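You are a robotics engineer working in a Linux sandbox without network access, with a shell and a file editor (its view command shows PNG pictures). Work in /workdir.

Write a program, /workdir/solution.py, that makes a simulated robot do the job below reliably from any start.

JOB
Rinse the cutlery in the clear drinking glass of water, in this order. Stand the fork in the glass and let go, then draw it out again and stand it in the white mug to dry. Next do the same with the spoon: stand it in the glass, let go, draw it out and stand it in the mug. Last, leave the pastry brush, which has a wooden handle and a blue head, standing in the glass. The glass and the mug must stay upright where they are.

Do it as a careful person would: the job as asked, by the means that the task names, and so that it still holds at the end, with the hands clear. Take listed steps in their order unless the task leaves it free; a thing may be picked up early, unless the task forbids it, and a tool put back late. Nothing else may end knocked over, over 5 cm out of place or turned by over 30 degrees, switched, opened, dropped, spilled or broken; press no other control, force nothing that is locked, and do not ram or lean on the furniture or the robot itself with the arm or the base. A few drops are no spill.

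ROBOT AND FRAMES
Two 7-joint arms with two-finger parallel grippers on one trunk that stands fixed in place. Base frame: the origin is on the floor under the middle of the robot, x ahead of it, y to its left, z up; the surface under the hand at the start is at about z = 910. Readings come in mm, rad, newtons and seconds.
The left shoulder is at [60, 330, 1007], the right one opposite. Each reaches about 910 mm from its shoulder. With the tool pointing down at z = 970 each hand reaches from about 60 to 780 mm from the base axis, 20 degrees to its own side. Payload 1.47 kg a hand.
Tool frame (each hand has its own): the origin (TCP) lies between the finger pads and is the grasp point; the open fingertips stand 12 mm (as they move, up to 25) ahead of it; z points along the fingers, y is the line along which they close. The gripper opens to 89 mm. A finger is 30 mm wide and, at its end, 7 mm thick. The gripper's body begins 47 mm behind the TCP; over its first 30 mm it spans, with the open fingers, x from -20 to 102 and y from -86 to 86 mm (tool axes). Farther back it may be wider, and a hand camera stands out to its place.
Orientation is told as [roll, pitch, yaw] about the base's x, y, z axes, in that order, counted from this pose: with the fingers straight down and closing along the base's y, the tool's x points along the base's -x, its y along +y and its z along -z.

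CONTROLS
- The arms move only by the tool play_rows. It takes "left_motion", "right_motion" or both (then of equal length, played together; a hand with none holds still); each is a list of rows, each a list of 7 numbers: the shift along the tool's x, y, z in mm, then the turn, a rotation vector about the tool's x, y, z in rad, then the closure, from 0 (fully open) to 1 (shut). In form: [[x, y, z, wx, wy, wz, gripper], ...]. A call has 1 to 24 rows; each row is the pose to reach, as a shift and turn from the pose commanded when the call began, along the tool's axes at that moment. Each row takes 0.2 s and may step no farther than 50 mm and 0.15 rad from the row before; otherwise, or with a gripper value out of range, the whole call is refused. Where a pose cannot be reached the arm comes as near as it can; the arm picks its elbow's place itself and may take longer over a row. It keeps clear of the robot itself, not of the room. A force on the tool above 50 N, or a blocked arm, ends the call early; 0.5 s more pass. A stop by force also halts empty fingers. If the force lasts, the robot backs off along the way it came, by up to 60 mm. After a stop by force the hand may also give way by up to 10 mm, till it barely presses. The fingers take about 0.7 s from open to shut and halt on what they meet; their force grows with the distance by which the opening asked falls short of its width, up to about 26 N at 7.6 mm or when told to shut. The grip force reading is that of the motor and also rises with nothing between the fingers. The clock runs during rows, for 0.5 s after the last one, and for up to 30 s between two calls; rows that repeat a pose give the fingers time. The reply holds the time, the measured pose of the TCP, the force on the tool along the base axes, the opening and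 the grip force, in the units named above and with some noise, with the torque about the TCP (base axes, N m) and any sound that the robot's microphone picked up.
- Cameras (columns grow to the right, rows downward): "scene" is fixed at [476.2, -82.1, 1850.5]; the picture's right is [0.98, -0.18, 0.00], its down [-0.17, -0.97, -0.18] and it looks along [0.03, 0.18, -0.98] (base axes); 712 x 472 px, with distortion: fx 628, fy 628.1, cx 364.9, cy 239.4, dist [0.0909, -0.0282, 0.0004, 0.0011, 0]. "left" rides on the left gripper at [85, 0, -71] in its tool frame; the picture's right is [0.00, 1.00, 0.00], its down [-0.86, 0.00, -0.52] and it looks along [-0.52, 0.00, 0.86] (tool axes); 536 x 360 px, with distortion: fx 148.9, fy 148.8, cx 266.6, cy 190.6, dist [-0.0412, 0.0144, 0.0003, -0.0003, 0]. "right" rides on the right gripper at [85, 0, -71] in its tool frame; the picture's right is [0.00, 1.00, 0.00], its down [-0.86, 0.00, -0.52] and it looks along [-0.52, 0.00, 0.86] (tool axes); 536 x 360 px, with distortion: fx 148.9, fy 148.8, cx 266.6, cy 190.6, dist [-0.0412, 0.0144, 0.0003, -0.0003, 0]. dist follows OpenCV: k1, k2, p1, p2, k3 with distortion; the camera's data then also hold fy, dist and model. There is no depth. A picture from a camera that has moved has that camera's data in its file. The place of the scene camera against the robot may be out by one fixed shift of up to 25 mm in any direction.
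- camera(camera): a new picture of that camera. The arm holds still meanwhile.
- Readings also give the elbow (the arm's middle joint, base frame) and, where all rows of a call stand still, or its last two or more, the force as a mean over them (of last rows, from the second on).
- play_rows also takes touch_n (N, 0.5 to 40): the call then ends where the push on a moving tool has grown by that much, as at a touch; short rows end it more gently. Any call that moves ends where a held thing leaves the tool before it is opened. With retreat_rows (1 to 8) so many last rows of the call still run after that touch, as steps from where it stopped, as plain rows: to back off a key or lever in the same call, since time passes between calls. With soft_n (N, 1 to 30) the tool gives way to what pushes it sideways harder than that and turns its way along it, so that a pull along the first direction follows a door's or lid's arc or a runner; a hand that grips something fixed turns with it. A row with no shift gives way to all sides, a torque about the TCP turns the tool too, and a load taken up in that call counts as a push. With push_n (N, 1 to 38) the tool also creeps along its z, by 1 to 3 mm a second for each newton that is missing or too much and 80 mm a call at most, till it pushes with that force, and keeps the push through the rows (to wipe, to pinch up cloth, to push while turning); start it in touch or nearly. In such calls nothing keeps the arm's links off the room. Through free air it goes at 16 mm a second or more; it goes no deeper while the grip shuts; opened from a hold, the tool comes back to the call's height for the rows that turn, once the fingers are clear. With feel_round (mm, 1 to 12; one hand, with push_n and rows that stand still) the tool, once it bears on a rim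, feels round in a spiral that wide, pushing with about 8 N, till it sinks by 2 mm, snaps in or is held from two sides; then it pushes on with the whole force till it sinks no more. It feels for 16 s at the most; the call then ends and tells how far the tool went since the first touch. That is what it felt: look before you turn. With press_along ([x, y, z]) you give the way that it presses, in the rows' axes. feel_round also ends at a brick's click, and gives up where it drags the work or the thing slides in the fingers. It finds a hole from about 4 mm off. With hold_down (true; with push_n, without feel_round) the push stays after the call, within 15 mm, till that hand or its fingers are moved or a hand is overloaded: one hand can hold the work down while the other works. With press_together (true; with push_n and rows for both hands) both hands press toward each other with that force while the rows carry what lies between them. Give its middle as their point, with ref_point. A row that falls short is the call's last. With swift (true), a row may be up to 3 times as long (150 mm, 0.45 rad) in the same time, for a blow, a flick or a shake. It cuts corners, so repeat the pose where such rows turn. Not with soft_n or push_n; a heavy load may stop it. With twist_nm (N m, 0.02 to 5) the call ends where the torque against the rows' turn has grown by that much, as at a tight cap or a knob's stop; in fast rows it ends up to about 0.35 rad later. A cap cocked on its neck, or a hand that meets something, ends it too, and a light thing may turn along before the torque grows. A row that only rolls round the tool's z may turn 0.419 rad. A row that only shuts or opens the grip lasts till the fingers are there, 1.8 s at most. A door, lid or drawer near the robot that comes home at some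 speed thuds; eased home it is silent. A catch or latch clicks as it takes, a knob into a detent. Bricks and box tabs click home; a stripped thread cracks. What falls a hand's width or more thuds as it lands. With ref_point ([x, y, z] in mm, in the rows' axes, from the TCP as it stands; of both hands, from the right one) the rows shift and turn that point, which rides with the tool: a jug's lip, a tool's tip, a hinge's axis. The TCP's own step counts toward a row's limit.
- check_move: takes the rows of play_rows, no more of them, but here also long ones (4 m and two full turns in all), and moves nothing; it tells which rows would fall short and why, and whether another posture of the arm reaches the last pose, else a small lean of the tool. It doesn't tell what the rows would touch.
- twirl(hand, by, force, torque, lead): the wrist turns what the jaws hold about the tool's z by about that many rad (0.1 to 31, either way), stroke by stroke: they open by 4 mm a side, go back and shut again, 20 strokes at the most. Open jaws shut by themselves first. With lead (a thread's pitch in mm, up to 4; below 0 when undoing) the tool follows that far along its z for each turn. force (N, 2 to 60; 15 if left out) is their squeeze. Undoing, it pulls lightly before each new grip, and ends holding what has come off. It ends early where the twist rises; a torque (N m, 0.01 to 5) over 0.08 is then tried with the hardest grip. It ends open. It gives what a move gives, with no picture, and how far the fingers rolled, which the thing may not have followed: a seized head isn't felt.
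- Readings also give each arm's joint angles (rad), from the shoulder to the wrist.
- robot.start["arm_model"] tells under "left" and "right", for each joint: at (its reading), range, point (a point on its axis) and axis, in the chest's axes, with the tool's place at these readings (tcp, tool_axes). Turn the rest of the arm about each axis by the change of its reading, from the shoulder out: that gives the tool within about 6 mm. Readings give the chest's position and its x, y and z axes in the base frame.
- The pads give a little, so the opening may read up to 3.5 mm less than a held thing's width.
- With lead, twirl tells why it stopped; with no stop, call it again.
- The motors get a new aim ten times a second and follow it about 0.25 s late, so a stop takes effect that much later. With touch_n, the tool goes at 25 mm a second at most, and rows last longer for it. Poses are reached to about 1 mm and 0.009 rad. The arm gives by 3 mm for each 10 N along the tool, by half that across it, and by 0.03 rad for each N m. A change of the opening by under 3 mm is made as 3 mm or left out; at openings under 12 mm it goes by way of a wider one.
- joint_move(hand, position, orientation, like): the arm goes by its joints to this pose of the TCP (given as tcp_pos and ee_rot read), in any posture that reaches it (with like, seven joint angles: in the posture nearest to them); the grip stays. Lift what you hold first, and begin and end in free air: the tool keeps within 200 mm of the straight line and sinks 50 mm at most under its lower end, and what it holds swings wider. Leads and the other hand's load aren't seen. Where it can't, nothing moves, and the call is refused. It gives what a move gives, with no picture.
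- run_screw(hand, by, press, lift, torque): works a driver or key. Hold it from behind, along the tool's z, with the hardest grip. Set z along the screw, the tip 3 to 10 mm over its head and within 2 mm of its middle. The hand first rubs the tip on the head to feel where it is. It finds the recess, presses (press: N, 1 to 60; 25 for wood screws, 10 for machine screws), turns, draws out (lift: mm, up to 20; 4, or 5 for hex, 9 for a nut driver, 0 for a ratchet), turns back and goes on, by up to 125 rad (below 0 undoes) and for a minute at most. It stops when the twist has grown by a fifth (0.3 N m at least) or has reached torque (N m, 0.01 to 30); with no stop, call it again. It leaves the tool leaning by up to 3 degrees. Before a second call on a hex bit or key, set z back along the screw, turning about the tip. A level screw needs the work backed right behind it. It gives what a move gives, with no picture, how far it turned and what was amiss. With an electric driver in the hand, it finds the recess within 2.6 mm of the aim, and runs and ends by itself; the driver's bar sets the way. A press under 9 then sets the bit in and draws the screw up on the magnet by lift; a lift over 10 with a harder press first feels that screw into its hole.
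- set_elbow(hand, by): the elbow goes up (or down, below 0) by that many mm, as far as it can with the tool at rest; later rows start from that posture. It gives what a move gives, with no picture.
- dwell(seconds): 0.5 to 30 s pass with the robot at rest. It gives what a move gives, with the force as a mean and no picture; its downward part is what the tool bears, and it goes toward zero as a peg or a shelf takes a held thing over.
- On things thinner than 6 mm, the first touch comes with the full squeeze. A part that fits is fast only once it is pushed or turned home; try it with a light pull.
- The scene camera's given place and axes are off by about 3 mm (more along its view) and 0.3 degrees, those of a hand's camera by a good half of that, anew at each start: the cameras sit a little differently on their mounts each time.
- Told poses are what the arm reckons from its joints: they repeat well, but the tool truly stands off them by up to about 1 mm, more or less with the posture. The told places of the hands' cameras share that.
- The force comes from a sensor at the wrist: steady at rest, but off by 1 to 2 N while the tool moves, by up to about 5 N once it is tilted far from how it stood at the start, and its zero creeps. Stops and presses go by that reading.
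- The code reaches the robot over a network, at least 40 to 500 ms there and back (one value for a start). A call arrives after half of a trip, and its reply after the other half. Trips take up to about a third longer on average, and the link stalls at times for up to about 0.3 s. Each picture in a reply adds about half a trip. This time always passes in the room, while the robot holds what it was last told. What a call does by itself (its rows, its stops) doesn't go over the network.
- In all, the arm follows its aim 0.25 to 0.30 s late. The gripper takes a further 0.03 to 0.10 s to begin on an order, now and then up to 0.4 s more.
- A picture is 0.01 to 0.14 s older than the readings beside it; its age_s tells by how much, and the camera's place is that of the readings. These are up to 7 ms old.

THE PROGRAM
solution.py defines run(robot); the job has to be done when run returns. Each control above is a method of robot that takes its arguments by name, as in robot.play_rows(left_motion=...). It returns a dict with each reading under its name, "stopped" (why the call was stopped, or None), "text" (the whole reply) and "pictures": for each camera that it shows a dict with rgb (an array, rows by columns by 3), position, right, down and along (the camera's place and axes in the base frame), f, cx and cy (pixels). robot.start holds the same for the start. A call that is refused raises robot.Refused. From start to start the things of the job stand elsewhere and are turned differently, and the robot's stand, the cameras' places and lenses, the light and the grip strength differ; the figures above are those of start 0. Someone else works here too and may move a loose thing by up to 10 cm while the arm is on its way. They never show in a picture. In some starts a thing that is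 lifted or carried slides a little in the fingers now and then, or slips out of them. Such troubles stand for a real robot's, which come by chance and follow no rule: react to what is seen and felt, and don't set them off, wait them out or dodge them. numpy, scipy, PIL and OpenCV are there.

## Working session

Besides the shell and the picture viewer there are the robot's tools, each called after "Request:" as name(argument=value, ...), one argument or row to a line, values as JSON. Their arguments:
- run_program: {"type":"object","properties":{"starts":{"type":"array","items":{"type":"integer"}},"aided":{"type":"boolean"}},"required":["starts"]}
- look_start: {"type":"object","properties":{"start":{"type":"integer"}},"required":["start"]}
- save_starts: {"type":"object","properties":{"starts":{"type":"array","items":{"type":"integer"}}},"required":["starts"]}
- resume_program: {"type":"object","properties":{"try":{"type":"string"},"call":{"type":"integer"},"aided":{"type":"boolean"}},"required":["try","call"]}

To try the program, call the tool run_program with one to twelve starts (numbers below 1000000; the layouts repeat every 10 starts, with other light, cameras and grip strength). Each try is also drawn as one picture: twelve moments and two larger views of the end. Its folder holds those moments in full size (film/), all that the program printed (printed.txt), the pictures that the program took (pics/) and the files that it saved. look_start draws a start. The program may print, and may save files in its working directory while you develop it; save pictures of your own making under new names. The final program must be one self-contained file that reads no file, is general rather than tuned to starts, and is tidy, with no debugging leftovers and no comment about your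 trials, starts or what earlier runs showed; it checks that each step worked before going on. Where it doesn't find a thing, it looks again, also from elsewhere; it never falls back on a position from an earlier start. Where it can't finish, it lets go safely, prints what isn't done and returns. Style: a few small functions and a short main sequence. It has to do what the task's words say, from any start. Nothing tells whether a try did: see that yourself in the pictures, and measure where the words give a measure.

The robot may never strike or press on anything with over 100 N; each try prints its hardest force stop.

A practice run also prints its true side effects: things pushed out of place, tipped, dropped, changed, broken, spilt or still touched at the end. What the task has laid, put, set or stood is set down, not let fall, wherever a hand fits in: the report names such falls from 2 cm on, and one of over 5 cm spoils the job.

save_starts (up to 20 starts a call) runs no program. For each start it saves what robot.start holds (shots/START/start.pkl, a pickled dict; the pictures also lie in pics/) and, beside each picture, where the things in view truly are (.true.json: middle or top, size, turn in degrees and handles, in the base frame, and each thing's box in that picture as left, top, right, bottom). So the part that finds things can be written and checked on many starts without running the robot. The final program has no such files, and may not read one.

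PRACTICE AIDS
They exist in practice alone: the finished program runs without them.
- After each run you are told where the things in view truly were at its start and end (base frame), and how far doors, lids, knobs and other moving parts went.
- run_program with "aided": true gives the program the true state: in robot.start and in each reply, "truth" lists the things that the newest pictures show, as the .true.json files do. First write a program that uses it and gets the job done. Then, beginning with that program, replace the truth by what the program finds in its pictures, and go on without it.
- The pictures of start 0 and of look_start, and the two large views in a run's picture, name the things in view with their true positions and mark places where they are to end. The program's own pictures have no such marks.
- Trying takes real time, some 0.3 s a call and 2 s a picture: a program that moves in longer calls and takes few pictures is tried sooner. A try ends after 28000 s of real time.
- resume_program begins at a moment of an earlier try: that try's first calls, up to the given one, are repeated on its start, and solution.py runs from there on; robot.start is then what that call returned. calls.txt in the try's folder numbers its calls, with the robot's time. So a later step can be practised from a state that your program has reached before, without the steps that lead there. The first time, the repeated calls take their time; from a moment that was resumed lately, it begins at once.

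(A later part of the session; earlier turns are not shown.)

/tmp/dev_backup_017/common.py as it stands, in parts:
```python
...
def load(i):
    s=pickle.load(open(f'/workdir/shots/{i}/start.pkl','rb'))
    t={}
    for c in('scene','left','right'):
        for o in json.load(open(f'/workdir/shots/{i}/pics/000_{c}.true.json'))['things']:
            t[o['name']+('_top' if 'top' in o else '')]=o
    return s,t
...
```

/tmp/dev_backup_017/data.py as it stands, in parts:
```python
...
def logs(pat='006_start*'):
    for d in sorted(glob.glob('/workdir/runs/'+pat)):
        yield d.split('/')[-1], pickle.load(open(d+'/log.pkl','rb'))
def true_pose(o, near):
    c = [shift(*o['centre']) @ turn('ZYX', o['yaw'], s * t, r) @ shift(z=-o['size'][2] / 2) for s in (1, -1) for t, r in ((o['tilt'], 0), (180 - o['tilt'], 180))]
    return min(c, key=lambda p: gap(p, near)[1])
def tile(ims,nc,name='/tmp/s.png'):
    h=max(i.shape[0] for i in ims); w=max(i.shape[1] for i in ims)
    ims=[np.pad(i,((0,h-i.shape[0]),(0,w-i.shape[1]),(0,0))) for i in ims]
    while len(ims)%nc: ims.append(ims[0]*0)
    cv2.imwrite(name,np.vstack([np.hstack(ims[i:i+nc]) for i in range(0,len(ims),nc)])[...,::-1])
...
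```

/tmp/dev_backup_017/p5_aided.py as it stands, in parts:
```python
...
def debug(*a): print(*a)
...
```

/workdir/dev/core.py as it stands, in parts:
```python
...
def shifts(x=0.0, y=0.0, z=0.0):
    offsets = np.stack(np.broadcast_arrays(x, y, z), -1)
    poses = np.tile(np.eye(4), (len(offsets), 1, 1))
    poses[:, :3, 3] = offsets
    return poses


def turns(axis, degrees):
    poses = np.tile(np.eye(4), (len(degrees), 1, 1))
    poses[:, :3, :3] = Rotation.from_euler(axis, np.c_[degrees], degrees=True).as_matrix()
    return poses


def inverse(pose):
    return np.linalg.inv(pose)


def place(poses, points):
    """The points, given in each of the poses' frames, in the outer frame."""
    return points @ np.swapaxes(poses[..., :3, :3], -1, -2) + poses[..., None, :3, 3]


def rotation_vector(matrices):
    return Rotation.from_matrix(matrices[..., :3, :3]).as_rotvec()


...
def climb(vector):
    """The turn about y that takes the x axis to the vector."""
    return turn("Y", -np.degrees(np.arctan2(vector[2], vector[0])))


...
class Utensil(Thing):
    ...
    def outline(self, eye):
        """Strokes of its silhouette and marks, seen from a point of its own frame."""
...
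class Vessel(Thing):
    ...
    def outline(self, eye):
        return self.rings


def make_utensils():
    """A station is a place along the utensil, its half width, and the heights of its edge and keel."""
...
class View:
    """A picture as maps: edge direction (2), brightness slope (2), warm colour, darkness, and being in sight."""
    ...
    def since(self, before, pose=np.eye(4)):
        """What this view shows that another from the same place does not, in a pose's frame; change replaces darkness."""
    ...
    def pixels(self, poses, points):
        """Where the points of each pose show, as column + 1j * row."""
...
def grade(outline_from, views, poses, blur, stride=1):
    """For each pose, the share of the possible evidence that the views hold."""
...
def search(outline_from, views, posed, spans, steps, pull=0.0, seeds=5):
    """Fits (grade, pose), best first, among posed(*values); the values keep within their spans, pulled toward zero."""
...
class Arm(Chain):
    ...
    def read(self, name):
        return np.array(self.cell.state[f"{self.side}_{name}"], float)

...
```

```bash
cd /workdir/runs; sed -n '1,/^pick .*spoon/p' 018_start79/debug.txt | cut -c1-230; sed -n '/^draw_out .*spoon/,/^pick/p' 018_start79/debug.txt | cut -c1-230
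```

```text
seek ['', 'glass'] call 0 t 0
    go left 0 of 2 [ 310.  330. 1190.] q [-0.3 -1.  -0.   2.2  0.3  1.6 -0.8] calls 5 cpu 0.0
    go right 0 of 2 [ 310. -330. 1190.] q [-0.3 -1.  -0.   2.2  0.3  1.6 -0.8] calls 6 cpu 0.2
    find glass [0] 300 True grade 0.92 rivals [0.28] [641. 166.] err [ 6. -7.] cpu 0.2
seek ['', 'mug'] call 12 t 14
    find mug [1] 300 True grade 0.81 rivals [0.17] [808. -85.] err [ 8. -9.] cpu 0.2
seek ['', 'fork'] call 13 t 14
    find fork [2] 300 True grade 0.57 rivals [0.45, 0.29] [498. 137.] err (array([-14.,  -5.]), 0) cpu 3.3
seek ['', 'spoon'] call 14 t 14
    find spoon [3] 300 True grade 0.51 rivals [0.44, 0.32] [413. 163.] err (array([-5., -5.]), 0) cpu 3.1
seek ['', 'pastry brush'] call 15 t 14
    find pastry brush [4] 300 True grade 0.88 rivals [0.37, 0.32] [521. -39.] err (array([-9.,  4.]), 0) cpu 2.6
pick ['', 'fork'] call 16 t 14
    go right 1 of 150 [ 498.  132. 1055.] q [ 0.8  0.7 -0.   0.8  0.   1.6 -0.9] calls 8 cpu 0.4
    go right 1 of 150 [ 498.  132. 1055.] q [ 0.8  0.7 -0.   0.8  0.   1.6 -0.9] calls 1 cpu 0.2
    find glass [5] 28 True grade 0.89 rivals [0.26] [633. 177.] err [-2.  4.] cpu 0.1
    find mug [5] 28 False grade 0.30 rivals []  err  cpu 0.0
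    find fork [5] 125 True grade 0.46 rivals [0.35, 0.28] [494. 152.] err (array([ 1., -3.]), 0) cpu 0.8
    go right 7 of 150 [ 497.  128. 1056.] q [ 0.7  0.5  0.   1.2  0.1  1.4 -1. ] calls 1 cpu 0.2
    find glass [6] 28 True grade 0.94 rivals [0.27] [634. 177.] err [-1.  4.] cpu 0.1
    find mug [6] 28 False grade 0.36 rivals []  err  cpu 0.0
    find fork [6] 125 True grade 0.45 rivals [0.35, 0.31] [492. 154.] err (array([ 4., -1.]), -1) cpu 0.8
    touch right {'step': 0.8, 'touch': 3} left [0.3 0.8 5.9] [-0.4 -0.2  0.7]
    take right 0.0 [-0.2 -0.1 -0.1]
  TROUBLE the right hand missed the fork call 32
pick ['', 'fork'] call 34 t 57
    go right 7 of 150 [ 495.  130. 1056.] q [ 0.8  0.5  0.   1.2  0.1  1.4 -1. ] calls 1 cpu 0.2
    go right 7 of 150 [ 495.  130. 1056.] q [ 0.8  0.5  0.   1.2  0.1  1.4 -1. ] calls 1 cpu 0.2
    find glass [7] 28 True grade 0.94 rivals [0.27] [634. 177.] err [-1.  4.] cpu 0.1
    find mug [7] 28 False grade 0.36 rivals []  err  cpu 0.0
    find fork [7] 125 True grade 0.57 rivals [0.35, 0.28] [541. 133.] err (array([ 4., -1.]), 0) cpu 0.7
    go right 7 of 150 [ 541.  108. 1056.] q [ 0.7  0.6  0.   1.   0.1  1.4 -0.9] calls 1 cpu 0.2
    find glass [8] 28 True grade 0.93 rivals [0.31] [635. 176.] err [-0.  3.] cpu 0.1
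    find mug [8] 28 False grade 0.51 rivals []  err  cpu 0.0
    find fork [8] 125 True grade 0.51 rivals [0.36, 0.34] [542. 132.] err (array([ 3., -2.]), 0) cpu 0.6
    touch right {'step': 0.8, 'touch': 3} left [ 0.2 -0.3  5.8] [ 0.2 -0.5  0.9]
    take right 8.0 [ 0.  -0.4  1.2]
hand_over ['right', 'left'] call 44 t 77
    go right 100 of 216 [ 482.   -3. 1112.] q [ 0.5 -0.1  0.   1.9  0.5  1.1  2.1] calls 6 cpu 0.5
    go left 210 of 432 [ 377.   45. 1051.] q [ 0.9 -0.5  0.2  2.6 -1.4  0.9  2. ] calls 4 cpu 0.1
    hold right fork 10 grade [0.44] w 8.0 eye [ -59. -147.  113.] change [[-3.0, -2.0], [-3.0, 2.0]] err [[1.0, 1.0, -1.0], [0.0, -2.0, 2.0]] prior err [[3.0, 1.0, 0.0], [3.0, -2.0, -0.0]]
    go left 0 of 3 [ 515.  178. 1088.] q [-0.3  0.2  0.1  1.9  1.3  1.8 -2.2] calls 10 cpu 0.2
    take left 11.2 [ 0.   0.5 -0.9]
stand ['left', 'glass'] call 73 t 119
    go left 50 of 132 [ 576.  278. 1196.] q [-0.3 -0.1  0.   1.9  1.   1.3 -1.5] calls 4 cpu 0.5
    go right 242 of 432 [ 528.  138. 1066.] q [ 0.9  0.2 -0.1  1.9 -1.8  0.5  2. ] calls 4 cpu 0.1
    hold left fork 13 grade [0.43] w 11.2 eye [ -40. -145.   34.] change [[-2.0, 1.0], [-2.0, 0.0]] err [[-1.0, 0.0, 0.0], [-2.0, -1.0, 2.0]] prior err [[1.0, 0.0, -1.0], [1.0, -1.0, 2.0]]
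    find glass [13] 125 True grade 0.76 rivals [0.2] [639. 175.] err [4. 2.] cpu 0.1
    refind glass [0.76, 0.66] moved 5 err [4. 1.]
    touch left {'step': 0.8, 'touch': 2.5} left [ 0.6  0.1 28.5] [-0.2  0.2  0.9]
    find glass [14] 125 True grade 0.78 rivals [0.27] [638. 175.] err [3. 2.] cpu 0.1
    refind glass [0.78, 0.83] moved 1 err [ 3. -0.]
    find glass [16] 125 True grade 0.77 rivals [0.25] [639. 175.] err [4. 2.] cpu 0.1
    refind glass [0.77, 0.77] moved 1 err [3. 0.]
    standing fork 16 20 grade 0.45 heading -59 -> -61 err (array([[-0.,  4., -0.]]), -59)
draw_out ['left', 'fork'] call 95 t 150
    go right 0 of 2 [ 310. -330. 1190.] q [-0.3 -1.  -0.   2.2  0.3  1.6 -0.8] calls 6 cpu 0.3
    go left 1 of 3 [ 562.  301. 1091.] q [-0.3 -0.1 -0.   2.2  1.3  1.2 -2. ] calls 1 cpu 0.0
    take left 11.2 [-1.1 -0.2  0.7]
stand ['left', 'mug'] call 106 t 169
    go left 55 of 132 [ 693.  -64. 1199.] q [ 0.4  0.4  0.3  1.3 -0.9  0.7  0.9] calls 11 cpu 0.6
    go right 220 of 432 [ 551.  -85. 1055.] q [ 0.3 -0.1  0.5  2.5 -2.3  1.   2.6] calls 7 cpu 0.4
    hold left fork 20 grade [0.47] w 11.2 eye [ -86.  -58. -255.] change [[-14.0, -3.0], [-13.0, -13.0]] err [[-15.0, -0.0, -5.0], [-14.0, -1.0, -14.0]] prior err [[-1.0, -0.0, -1.0], [-1.0, -1.0, -1.0]]
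    find mug [20] 125 True grade 0.82 rivals [0.1] [811. -73.] err [11.  3.] cpu 0.1
    refind mug [0.82, 0.48] moved 12 err [11.  3.]
    touch left {'step': 0.8, 'touch': 2.5} left [ 0.6 -0.6 34.5] [-0.1  0.5  0.5]
    find mug [21] 125 True grade 0.85 rivals [0.13] [800. -74.] err [10.  2.] cpu 0.1
    refind mug [0.85, 0.45] moved 11 err [10.  2.]
    find mug [23] 125 False grade 0.28 rivals []  err  cpu 0.1
  TROUBLE the mug is not where it was call 138
seek ['', 'mug'] call 140 t 216
    go left 0 of 2 [ 310.  330. 1190.] q [-0.3 -1.  -0.   2.2  0.3  1.6 -0.8] calls 4 cpu 0.0
    go right 0 of 2 [ 310. -330. 1190.] q [-0.3 -1.  -0.   2.2  0.3  1.6 -0.8] calls 7 cpu 0.3
    find mug [25] 300 False grade 0.72 rivals []  err  cpu 0.2
    go left 12 of 20 [ 558.  242. 1167.] q [-0.  -0.3 -0.   2.1  0.8  0.9 -1.2] calls 3 cpu 0.0
    find mug [26] 300 False grade 0.62 rivals []  err  cpu 0.1
    go left 0 of 2 [ 310.  330. 1190.] q [-0.3 -1.  -0.   2.2  0.3  1.6 -0.8] calls 3 cpu 0.0
    go right 17 of 20 [ 427. -190. 1219.] q [ 0.  -0.4 -0.   1.9  0.6  1.5 -1.3] calls 2 cpu 0.0
    find mug [27] 300 True grade 0.70 rivals [0.12] [769. -68.] err [-1.  6.] cpu 0.2
pick ['', 'spoon'] call 162 t 244
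draw_out ['left', 'spoon'] call 222 t 338
    go right 0 of 2 [ 310. -330. 1190.] q [-0.3 -1.  -0.   2.2  0.3  1.6 -0.8] calls 7 cpu 0.3
    go left 1 of 3 [ 540.  293. 1071.] q [-0.1 -0.3 -0.2  2.4  1.5  1.  -2.1] calls 1 cpu 0.0
    take left 11.9 [-1.   0.4  0.1]
stand ['left', 'mug'] call 234 t 358
    go left 93 of 132 [ 725.   54. 1187.] q [ 0.   0.5  0.2  1.2  1.   1.  -1.4] calls 3 cpu 0.5
    go right 197 of 432 [ 623.  -42. 1061.] q [ 0.7  0.2  0.   2.1 -1.9  0.9  2.3] calls 6 cpu 0.4
    hold left spoon 40 grade [0.46] w 11.9 eye [ -64. -177.  -29.] change [[3.0, -1.0], [3.0, 4.0]] err [[4.0, -0.0, -1.0], [3.0, -1.0, 1.0]] prior err [[0.0, -0.0, 0.0], [0.0, -1.0, -3.0]]
    find mug [40] 125 True grade 0.60 rivals [0.18] [776. -73.] err [6. 1.] cpu 0.1
    refind mug [0.6, 0.4] moved 9 err [6. 1.]
    touch left {'step': 0.8, 'touch': 2.5} left [ 0.8  0.3 24.3] [-0.5  0.6  0.3]
    find mug [41] 125 True grade 0.61 rivals [0.16] [776. -73.] err [6. 1.] cpu 0.1
    refind mug [0.61, 0.56] moved 5 err [ 2. -3.]
    find mug [43] 125 True grade 0.62 rivals [0.13] [773. -73.] err [3. 1.] cpu 0.1
    refind mug [0.62, 0.69] moved 2 err [ 3. -1.]
    standing spoon 43 20 grade 0.19 heading -70 -> -67 err (array([[2., 4., 3.]]), -69)
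seek_in ['', 'spoon'] call 258 t 394
    go right 0 of 2 [ 310. -330. 1190.] q [-0.3 -1.  -0.   2.2  0.3  1.6 -0.8] calls 7 cpu 0.3
    go left 2 of 3 [ 724.   60. 1076.] q [-0.   0.5  0.2  1.5  1.3  0.9 -1.8] calls 1 cpu 0.0
    take left 11.9 [-1.   0.7 -0.8]
pick ['', 'pastry brush'] call 271 t 413
```

```bash
cd /workdir/runs; sed -n '/^pick .*spoon/,$p' 018_start85/debug.txt | grep -v "find glass\|find mug"| cut -c1-250; echo; sed -n '/^pick .*spoon/,/^stand/p' 018_start83/debug.txt | grep -v "find glass\|find mug"| cut -c1-250
```

```text
pick ['', 'spoon'] call 137 t 247
    go left 0 of 2 [ 310.  330. 1190.] q [-0.3 -1.  -0.   2.2  0.3  1.6 -0.8] calls 5 cpu 0.3
    go right 12 of 150 [ 395.  199. 1056.] q [ 1.   0.4 -0.   1.3 -0.   1.3  0. ] calls 6 cpu 0.5
    go right 12 of 150 [ 395.  199. 1056.] q [ 1.   0.4 -0.   1.3 -0.   1.3  0. ] calls 1 cpu 0.2
    find spoon [26] 125 True grade 0.45 rivals [0.34, 0.34] [412. 216.] err (array([ 1., -1.]), 1) cpu 0.8
    go right 12 of 150 [ 395.  198. 1056.] q [ 1.   0.4 -0.   1.3 -0.   1.3  0.2] calls 1 cpu 0.2
    find spoon [27] 125 True grade 0.43 rivals [0.35, 0.36] [418. 221.] err (array([-7.,  0.]), 0) cpu 0.8
    touch right {'step': 0.8, 'touch': 3} left [0.6 0.  5.9] [ 0.2 -0.4  0.4]
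    take right 8.5 [-0.9  0.2  0.8]
hand_over ['right', 'left'] call 157 t 288
    go right 100 of 216 [ 477.  -32. 1088.] q [ 0.4 -0.2 -0.   2.2  1.   0.9 -1.5] calls 4 cpu 0.6
    go left 210 of 432 [ 377.   43. 1053.] q [ 0.9 -0.5  0.2  2.6 -1.4  0.9  2. ] calls 4 cpu 0.2
    hold right spoon 29 grade [0.37] w 8.5 eye [  39. -148.  144.] change [[85.0, -60.0], [-18.0, 87.0]] err [[13.0, -1.0, -1.0], [4.0, 10.0, -68.0]] prior err [[66.0, -3.0, 90.0], [-81.0, 7.0, -93.0]]
  TROUBLE the spoon has slid in the right hand call 169
hand_over ['right', 'left'] call 169 t 309
END calls 169 cpu 35

pick ['', 'spoon'] call 134 t 191
    go left 0 of 2 [ 310.  330. 1190.] q [-0.3 -1.  -0.   2.2  0.3  1.5 -0.8] calls 5 cpu 0.3
    go right 12 of 150 [ 404.  226. 1056.] q [ 1.   0.6  0.   1.   0.1  1.4 -0.9] calls 11 cpu 0.5
    go right 12 of 150 [ 404.  226. 1056.] q [ 1.   0.6  0.   1.   0.1  1.4 -0.9] calls 1 cpu 0.2
    find spoon [23] 125 True grade 0.52 rivals [0.38, 0.37] [388. 246.] err (array([-2., -1.]), 0) cpu 0.7
    touch right {'step': 0.8, 'touch': 3} left [-0.1 -0.1  5.8] [ 0.  -0.3  0.8]
    take right 11.2 [ 0.2 -0.2  1.9]
hand_over ['right', 'left'] call 157 t 229
    go right 29 of 216 [ 425.  -44. 1067.] q [-0.1 -0.4  0.3  2.5  1.5  1.1 -1.9] calls 5 cpu 0.6
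    go left 177 of 432 [ 334.   76. 1029.] q [ 0.5 -0.9  0.5  3.  -2.   0.4  2.5] calls 4 cpu 0.2
    hold right spoon 25 grade [0.34] w 10.4 eye [-149. -164.   39.] change [[56.0, -8.0], [56.0, -9.0]] err [[0.0, 5.0, -5.0], [0.0, -8.0, -12.0]] prior err [[-55.0, 9.0, 5.0], [-55.0, -5.0, -1.0]]
  TROUBLE the spoon has slid in the right hand call 170
hand_over ['right', 'left'] call 171 t 250
    go right 28 of 216 [ 434.    5. 1130.] q [ 0.  -0.4  0.4  2.2  1.   1.  -1.4] calls 1 cpu 0.2
    go left 177 of 432 [ 335.   81. 1029.] q [ 0.5 -1.   0.4  3.  -2.1  0.4  2.5] calls 3 cpu 0.4
    hold right spoon 27 grade [0.39] w 10.1 eye [ -81. -164.   54.] change [[1.0, -3.0], [-2.0, 17.0]] err [[2.0, 6.0, -12.0], [-2.0, -10.0, 10.0]] prior err [[1.0, 5.0, -10.0], [0.0, -9.0, -7.0]]
    go left 0 of 3 [ 462.  174. 1077.] q [-0.2  0.1 -0.   2.1  1.3  1.9 -2.3] calls 10 cpu 0.3
    take left 23.2 [-1.3  0.5  0.4]
  TROUBLE the left hand missed the spoon call 191
hand_over ['right', 'left'] call 193 t 284
    go right 26 of 216 [ 447.   -1. 1122.] q [ 0.3 -0.1  0.   2.   1.   1.3 -1.8] calls 2 cpu 0.2
    go left 272 of 432 [ 359.  -25. 1006.] q [ 1.1  0.5  0.4  1.8 -1.3  2.1  2.5] calls 13 cpu 0.4
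    hold right spoon 29 grade [0.44] w 10.1 eye [  31. -155.   99.] change [[-0.0, -1.0], [-0.0, 2.0]] err [[2.0, 7.0, -13.0], [-3.0, -15.0, 12.0]] prior err [[2.0, 7.0, -12.0], [-2.0, -15.0, 10.0]]
    SWING FAILED left [ 0.68 -0.84 -0.04  2.65 -0.37  2.35  0.07] [ 0.78 -0.56  0.03  2.49 -0.56  2.31  0.56]
    SWING FAILED left [ 0.56 -0.61 -0.1   2.6  -0.19  2.19  0.06] [ 0.78 -0.56  0.03  2.49 -0.56  2.31  0.56]
    SWING FAILED left [ 0.57 -0.54 -0.1   2.51 -0.26  2.25 -0.02] [ 0.78 -0.56  0.03  2.49 -0.56  2.31  0.56]
  TROUBLE the left arm has no clear way call 219
hand_over ['right', 'left'] call 219 t 314
  TROUBLE the spoon slipped out call 220
seek ['', 'spoon'] call 222 t 320
    go left 0 of 2 [ 310.  330. 1190.] q [-0.3 -1.  -0.   2.2  0.3  1.5 -0.8] calls 3 cpu 0.0
    go right 1 of 2 [ 310. -330. 1190.] q [-0.3 -0.9 -0.   2.2  0.4  1.6 -1.1] calls 5 cpu 0.3
    find spoon [30] 300 True grade 0.45 rivals [0.38, 0.39] [445.  74.] err (array([2., 8.]), 1) cpu 3.4
pick ['', 'spoon'] call 231 t 330
    go right 0 of 150 [ 446.   69. 1055.] q [ 0.8  0.3 -0.   1.4 -0.   1.4 -1. ] calls 8 cpu 0.6
    go right 12 of 150 [ 450.   50. 1056.] q [ 0.7  0.1  0.   1.6  0.2  1.3 -1.1] calls 1 cpu 0.2
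    find spoon [31] 125 True grade 0.46 rivals [0.37, 0.38] [440.  76.] err (array([-0.,  4.]), -1) cpu 0.5
    touch right {'step': 0.8, 'touch': 3} left [0.7 0.2 5.6] [-0.1 -0.1  0.9]
    take right 8.1 [ 0.2 -0.2  1.5]
hand_over ['right', 'left'] call 246 t 361
    go right 32 of 216 [ 453.  -32. 1127.] q [ 0.3 -0.1  0.   2.   0.9  1.3 -1.7] calls 4 cpu 0.6
    go left 288 of 432 [ 372.  -38. 1046.] q [ 1.1  0.6  0.3  1.6 -1.3  2.3  2.3] calls 8 cpu 0.4
    hold right spoon 33 grade [0.48, 0.38] w 8.1 eye [  48. -137.  118.] change [[1.0, -2.0], [1.0, -2.0]] err [[1.0, -1.0, -1.0], [1.0, 1.0, -1.0]] prior err [[-1.0, -1.0, 1.0], [-1.0, 1.0, 1.0]]
    go left 0 of 3 [ 417.  172. 1125.] q [-0.1 -0.4 -0.2  2.5  1.4  1.5 -2.1] calls 11 cpu 0.6
    take left 12.0 [-0.9 -0.1  0.2]
stand ['left', 'glass'] call 278 t 403
```

```bash
cd /workdir/dev; cat t25.py; cat > v9.py <<'E'
from data import *
import sys
def vw(l): return View(l['picture'],l['arms'])
U={u.name:u for u in make_utensils()}
ims=[]
for spec in sys.argv[1:]:
    run,st,n=spec.split(':'); n=int(n); L=pickle.load(open('/workdir/runs/%s_start%s/log.pkl'%(run,st),'rb')); l=L[n]
    c=[c for c in l['calls'] if c[0]=='hold'][0]; u=U[c[1]]; v=vw(l); s=v.since(vw(L[c[2]]),c[4]); T=inverse(c[4])@true_pose(l['truth'][c[1]],c[4]@c[5])
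    pads=climb(c[5][:3,0])
    f=search(u.outline,[s],lambda a,b,w:pads@shifts(a,0,b)@turns('Y',w)@inverse(pads)@c[5],(65,24,60),(5,4,2),pull=.06)[0]
    print(spec,'fit',f[0].round(2),'prior',grade(u.outline,[s],c[5][None],0),'true',grade(u.outline,[s],T[None],0))
    p=s.pixels(T[None],u.spine[[30]])[0,0]; r=60; k=3.9
    x0=int(np.clip(p.real-r,0,536-2*r)); y0=int(np.clip(p.imag-r,0,360-2*r))
    cr=lambda a:cv2.resize(a[y0:y0+2*r,x0:x0+2*r],None,fx=k,fy=k,interpolation=cv2.INTER_CUBIC)
    a=cr(l['picture']['rgb']); a=np.uint8(np.clip(a*(140/np.median(a)),0,255))
    m=s.maps[0]; d=cr(np.uint8(np.clip(np.dstack([np.hypot(m[...,0],m[...,1]),m[...,5].clip(0),.5*(1-m[...,6])])*255,0,255)))
    for P,col in ((T,(255,255,255)),(f[1],(0,255,255))):
        o=u.outline(place(inverse(P),s.eye[None])[0]); o=o[o[:,6]>0]
        for p in s.pixels(P[None],o[:,:3])[0]: cv2.circle(d if col[0]==0 else a,(int((p.real-x0+.5)*k),int((p.imag-y0+.5)*k)),1,(255,0,0) if col[0] else (255,255,255),-1)
    ims+=[a,d]
tile(ims,4)
E
OMP_NUM_THREADS=1 python3 v9.py 018:79:20 017:70:23 018:85:29 018:83:27
```

```text
from data import *
import sys,multiprocessing as mp
cv2.setNumThreads(1)
def vw(l): return View(l['picture'],l['arms'])
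def slim(s,u,H):
    s.slope=s.grey=None; s.lens={k:v for k,v in s.lens.items() if k!='rgb'}
    p=s.pixels(H[None],u.spine)[0].mean(); x0,y0=int(np.clip(p.real-130,0,536-260)),int(np.clip(p.imag-130,0,100))
    s.maps={0:s.maps[0][y0:y0+260,x0:x0+260].astype(np.float16)}; s.lens['cx']-=x0; s.lens['cy']-=y0; return s
S=[]
for pat in sys.argv[1].split(','):
  for name,L in logs(pat):
    for n,l in enumerate(L):
        for c in l['calls']:
            if c[0]=='hold' and c[1] in l['fresh']:
                T=true_pose(l['truth'][c[1]],c[4]@c[5]); H=inverse(c[4])@T; b=L[c[2]]
                if abs(H[1,1])<.95 or gap(H,c[5])[1]>.9: continue
                k=slice(11,39) if c[3]=='left' else slice(50,78); A,B=l['arms'][k,:3],b['arms'][k,:3]
                R=Rotation.align_vectors(B-B.mean(0),A-A.mean(0))[0].as_matrix(); X=np.eye(4); X[:3,:3]=R; X[:3,3]=B.mean(0)-R@A.mean(0)
                u={u.name:u for u in make_utensils()}[c[1]]; v1,v0=vw(l),vw(b)
                hold=shift(H[0, 3], 0, H[2, 3]) @ climb(H[:3,0])@turn("X", 0 if H[1, 1] > 0 else 180)
                S.append((name[-2:],n,c[1],[slim(v1.since(v0,c[4]),u,H),slim(v0.since(v1,X@c[4]),u,H)],c[3],hold,H))
def fit(u,views,hold,pull):
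    pads=climb(hold[:3,0])
    def posed(along, across, swivel):
        return pads @ shifts(along, 0, across) @ turns("Y", swivel) @ inverse(pads) @ hold
    return search(u.outline, views, posed, (65, 24, 60), (5, 4, 2), pull=pull)[0]
base=dict(N=2,PULL=0.06,BEY=6,SP=3,UN=.05)
def one(a):
    i,var,d=a; V={**base,**var}; name,n,un,vs,side,hold,H=S[i]; u={u.name:u for u in make_utensils()}[un]
    u.marks[u.marks[:,10]<0,10]=-V['BEY']; u.marks[u.marks[:,10]>0,10]=V['SP']
    vs=[copy.copy(s) for s in vs[:V['N']]]
    for s in vs: s.maps={0:np.float32(s.maps[0])}; s.unseen=V['UN']
    sg=(1,-1)[i%2]; ends=u.spine[[5,-1]]; g,P=fit(u,vs,turn('Y',sg*d[0])@hold@shift(d[1]*(1,1,-1,-1)[i%4]),V['PULL']); e=(place(P,ends)-place(H,ends))@H[:3,:3]
    eye=place(inverse(H),vs[0].eye[None])[0]
    return np.r_[g,e[1,0],e[:,2],eye/np.linalg.norm(eye),np.linalg.norm(eye)]
print(len(S))
with mp.Pool(2) as pool:
  for var in eval(sys.argv[2]):
   print(var)
   for d in((1,2),(20,25)):
    R=np.array(pool.map(one,[(i,var,d) for i in range(len(S))]))
    for side in('right','left'):
        k=np.array([s[4]==side for s in S])&(abs(R[:,4])<.85); E=np.abs(R[k,1:4])
        print('  ',d,side,k.sum(),'bias',R[k,1].mean().round(1),'med',np.median(E,0).round(1),'p90',np.quantile(E,.9,0).round(1),'max',E.max(0).round(0),'bad',((E[:,0]>15)|(E[:,1:].max(1)>9)).sum(),'grade',np.quantile(R[k,0],[0,.1,.5]),flush=True)
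    if len(sys.argv)>3:
        for s,r in zip(S,R):
            if abs(r[1])>15 or np.abs(r[2:4]).max()>9 or r[0]<.28: print('      ',*s[:3],s[4],'%.2f'%r[0],r[1:4].round(0),r[4:7].round(1),r[7].round(0))
018:79:20 fit 0.45 prior [0.3] true [0.31]
017:70:23 fit 0.48 prior [0.4] true [0.37]
018:85:29 fit 0.45 prior [0.3] true [0.21]
018:83:27 fit 0.39 prior [0.29] true [0.17]
```

View /tmp/s.png

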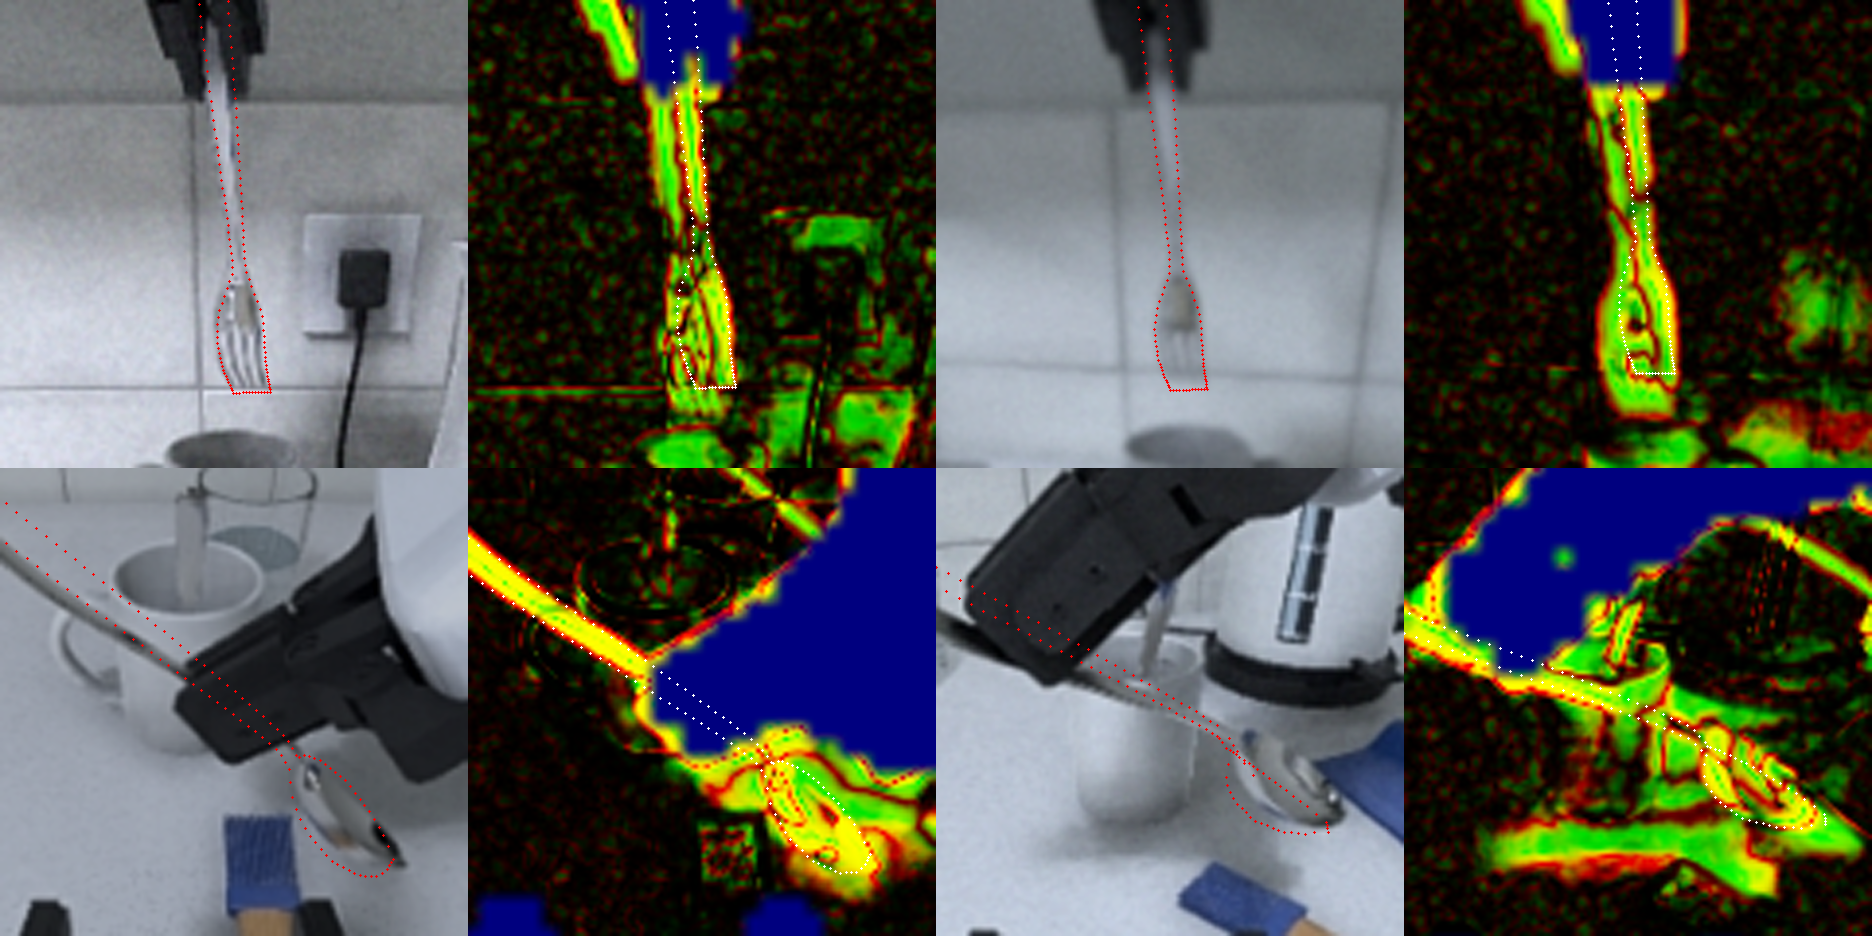

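```bash
cd /workdir/dev; cat > t27.py <<'E'
from data import *
import re
U={u.name:u for u in make_utensils()}
rows=[]
for pat in ('015*','016*','017*','018*'):
  for name,L in logs(pat):
    T=open('/workdir/runs/'+name+'/debug.txt').read()
    for n,l in enumerate(L):
        for c in l['calls']:
            if c[0]=='hold' and c[1] in l['fresh'] and c[3]=='right' and L[n-2]['step']=='pick':
                P=true_pose(l['truth'][c[1]],c[4]@c[5]); H=inverse(c[4])@P
                sw=np.degrees(rotation_vector(inverse(c[5])@H))
                pad=place(inverse(H),np.array([[0,0,15.]]))[0]
                w=re.search(r'hold right %s %d grade .*? w ([\d.]+)'%(c[1],n),T).group(1)
                rows.append((c[1],round(pad[0]),round(sw[1]),w,name[-2:]))
for u in ('fork','spoon','pastry brush'):
    print(u,' '.join('%d:%d(%s)'%r[1:4] for r in sorted(rows) if r[0]==u))
E
OMP_NUM_THREADS=1 python3 t27.py
```

```text
fork -21:2(9.4) -19:3(8.8) -18:1(8.7) -17:0(8.0) -15:0(8.8) -10:0(8.9) -9:0(8.4) -8:0(8.4) -8:0(8.4) -8:0(8.4) -8:0(8.4) -8:0(8.5) -7:0(7.5) -7:0(7.9) -7:0(8.1) -7:4(8.4) -6:0(8.1) -6:0(8.4) -6:1(8.0) -6:11(8.0) -6:105(8.5) -5:0(7.7) -5:0(8.1) -5:1(8.0) -4:0(7.6) -4:0(8.0) -4:0(8.1) -4:4(8.1) -3:0(8.1) -2:0(8.0) -2:0(8.0) 0:0(8.0) 0:0(8.1) 1:3(7.6)
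spoon -50:-2(10.4) -5:2(8.4) -2:5(8.5) -1:0(7.9) 0:0(8.0) 2:0(8.0) 2:0(8.1) 2:1(7.6) 2:2(8.0) 3:2(8.1) 3:12(7.6) 4:0(7.5) 4:0(7.6) 4:2(7.7) 4:4(7.5) 4:5(7.6) 4:19(7.5) 5:0(7.6) 5:0(7.6) 5:0(8.1) 5:4(7.6) 5:4(7.8) 6:0(7.7) 6:1(7.5) 6:2(7.4) 6:3(7.7) 7:3(7.7) 7:4(7.1) 7:5(7.2) 8:1(7.2) 9:5(7.2) 9:6(7.2) 10:2(7.1) 16:2(6.8)
pastry brush -13:0(18.8) -8:101(21.6) -6:0(20.5) -5:52(8.7) -3:0(20.4) -3:0(20.4) -3:0(20.9) -2:0(20.8) -2:0(20.8) -2:1(21.2) -1:0(20.8) -1:0(21.3) 0:0(20.9) 0:1(21.1) 0:1(21.6) 0:2(15.6) 1:0(21.2) 1:0(21.2) 1:0(21.3) 1:0(21.3) 1:0(21.6) 1:1(16.4) 2:0(21.4) 2:0(21.7) 2:0(21.7) 3:0(21.5) 3:0(21.6) 3:0(21.6) 3:1(21.7) 3:3(16.3) 4:0(21.6) 7:49(8.8) 9:2(22.8)
```

```bash
cd /workdir/runs; for s in 80 81 82 83 84 85 86 87 88 89; do echo -n "$s: "; grep "hold left" 018_start$s/debug.txt | python3 -c "
import sys,re,numpy as np
for l in sys.stdin:
    e=np.array(re.search(r'eye \[(.*?)\]',l).group(1).split(),float); er=re.search(r' err (\[\[.*?\]\])',l); er=eval(er.group(1))[1] if er else ''
    print(l.split()[2][0],'%.2f %.0f'%(abs(e[2])/np.linalg.norm(e),np.linalg.norm(e)),[int(x) for x in er],end=' | ')
print()"; done; grep -h "refind" 018_start8*/debug.txt | python3 -c "
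import sys,re,numpy as np
R=[]
for l in sys.stdin:
    m=re.search(r'refind (\w+) \[(.*?)\] moved (\d+) err \[(.*?)\]',l)
    if m: R.append((m.group(1),*map(float,m.group(2).split(',')),float(m.group(3)),np.linalg.norm(np.array(m.group(4).split(),float))))
for v in ('glass','mug'):
    A=np.array([r[1:] for r in R if r[0]==v]); print(v,len(A),'own grade',np.quantile(A[:,1],[0,.1,.25,.5]),'err',np.quantile(A[:,3],[.5,.9,1]).round(1))
print([r for r in R if r[4]>6 or r[2]<.5])
"
```

```text
80: f 0.29 177 [3, 0, -1] | f 0.92 278 [-11, -1, -15] | f 0.03 293 [3, 1, -4] | s 0.38 165 [-1, 0, 0] | s 0.31 232 [2, -1, -2] | p 0.50 187 [1, 0, -4] | 
81: f 0.46 185 [5, 1, -1] | f 0.20 189 [7, 0, 0] | s 0.43 183 [3, 0, -1] | s 0.20 190 [2, 0, -1] | p 0.37 179 [5, 0, -1] | 
82: f 0.35 161 [3, 0, 8] | f 0.24 193 [6, 0, 6] | s 0.25 152 [2, -1, 5] | s 0.45 205 [-1, 0, 5] | p 0.49 188 [4, 0, 4] | 
83: f 0.17 301 [4, 1, 2] | f 0.18 152 [3, 0, 0] | s 0.14 239 [0, 0, 8] | s 0.34 203 [2, 0, -5] | p 0.21 238 [4, 0, -1] | 
84: f 0.37 162 [5, 0, 0] | f 0.21 153 [5, 0, 1] | s 0.21 152 [4, 1, 1] | s 0.22 189 [0, 0, -1] | p 0.51 160 [2, 1, -1] | 
85: f 0.29 180 [8, 1, 1] | f 0.38 184 [7, -1, 2] | 
86: f 0.14 187 [4, 0, -1] | f 0.53 288 [2, 1, 0] | s 0.31 183 [3, 0, 1] | s 0.27 199 [3, -1, -3] | p 0.25 137 [10, 2, -2] | 
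87: f 0.19 154 [7, 3, 3] | f 0.63 283 [0, 0, 7] | s 0.39 182 [5, -2, 5] | s 0.28 198 [5, 2, 1] | p 0.35 181 [8, 2, -1] | 
88: f 0.16 239 [4, -1, 4] | f 0.64 284 [1, -2, 0] | s 0.16 238 [2, 0, 3] | s 0.08 192 [4, -1, 2] | s 0.14 189 [2, 0, 3] | p 0.49 176 [5, 0, 1] | 
89: f 0.37 164 [7, 2, 0] | f 0.85 292 [4, 1, 3] | s 0.26 176 [1, 1, 1] | s 0.15 192 [2, 3, 1] | p 0.31 159 [6, 1, 1] | 
glass 84 own grade [0.46  0.58  0.63  0.685] err [1.4 2.8 3.2]
mug 58 own grade [0.29  0.51  0.58  0.665] err [2.  4.1 5.1]
[('mug', 0.74, 0.49, 9.0, np.float64(5.0990195135927845)), ('glass', 0.55, 0.46, 2.0, np.float64(3.1622776601683795)), ('mug', 0.72, 0.47, 3.0, np.float64(4.123105625617661)), ('mug', 0.89, 0.45, 9.0, np.float64(3.0)), ('glass', 0.71, 0.49, 2.0, np.float64(1.0)), ('mug', 0.87, 0.47, 12.0, np.float64(4.123105625617661)), ('mug', 0.61, 0.29, 2.0, np.float64(2.8284271247461903))]
```

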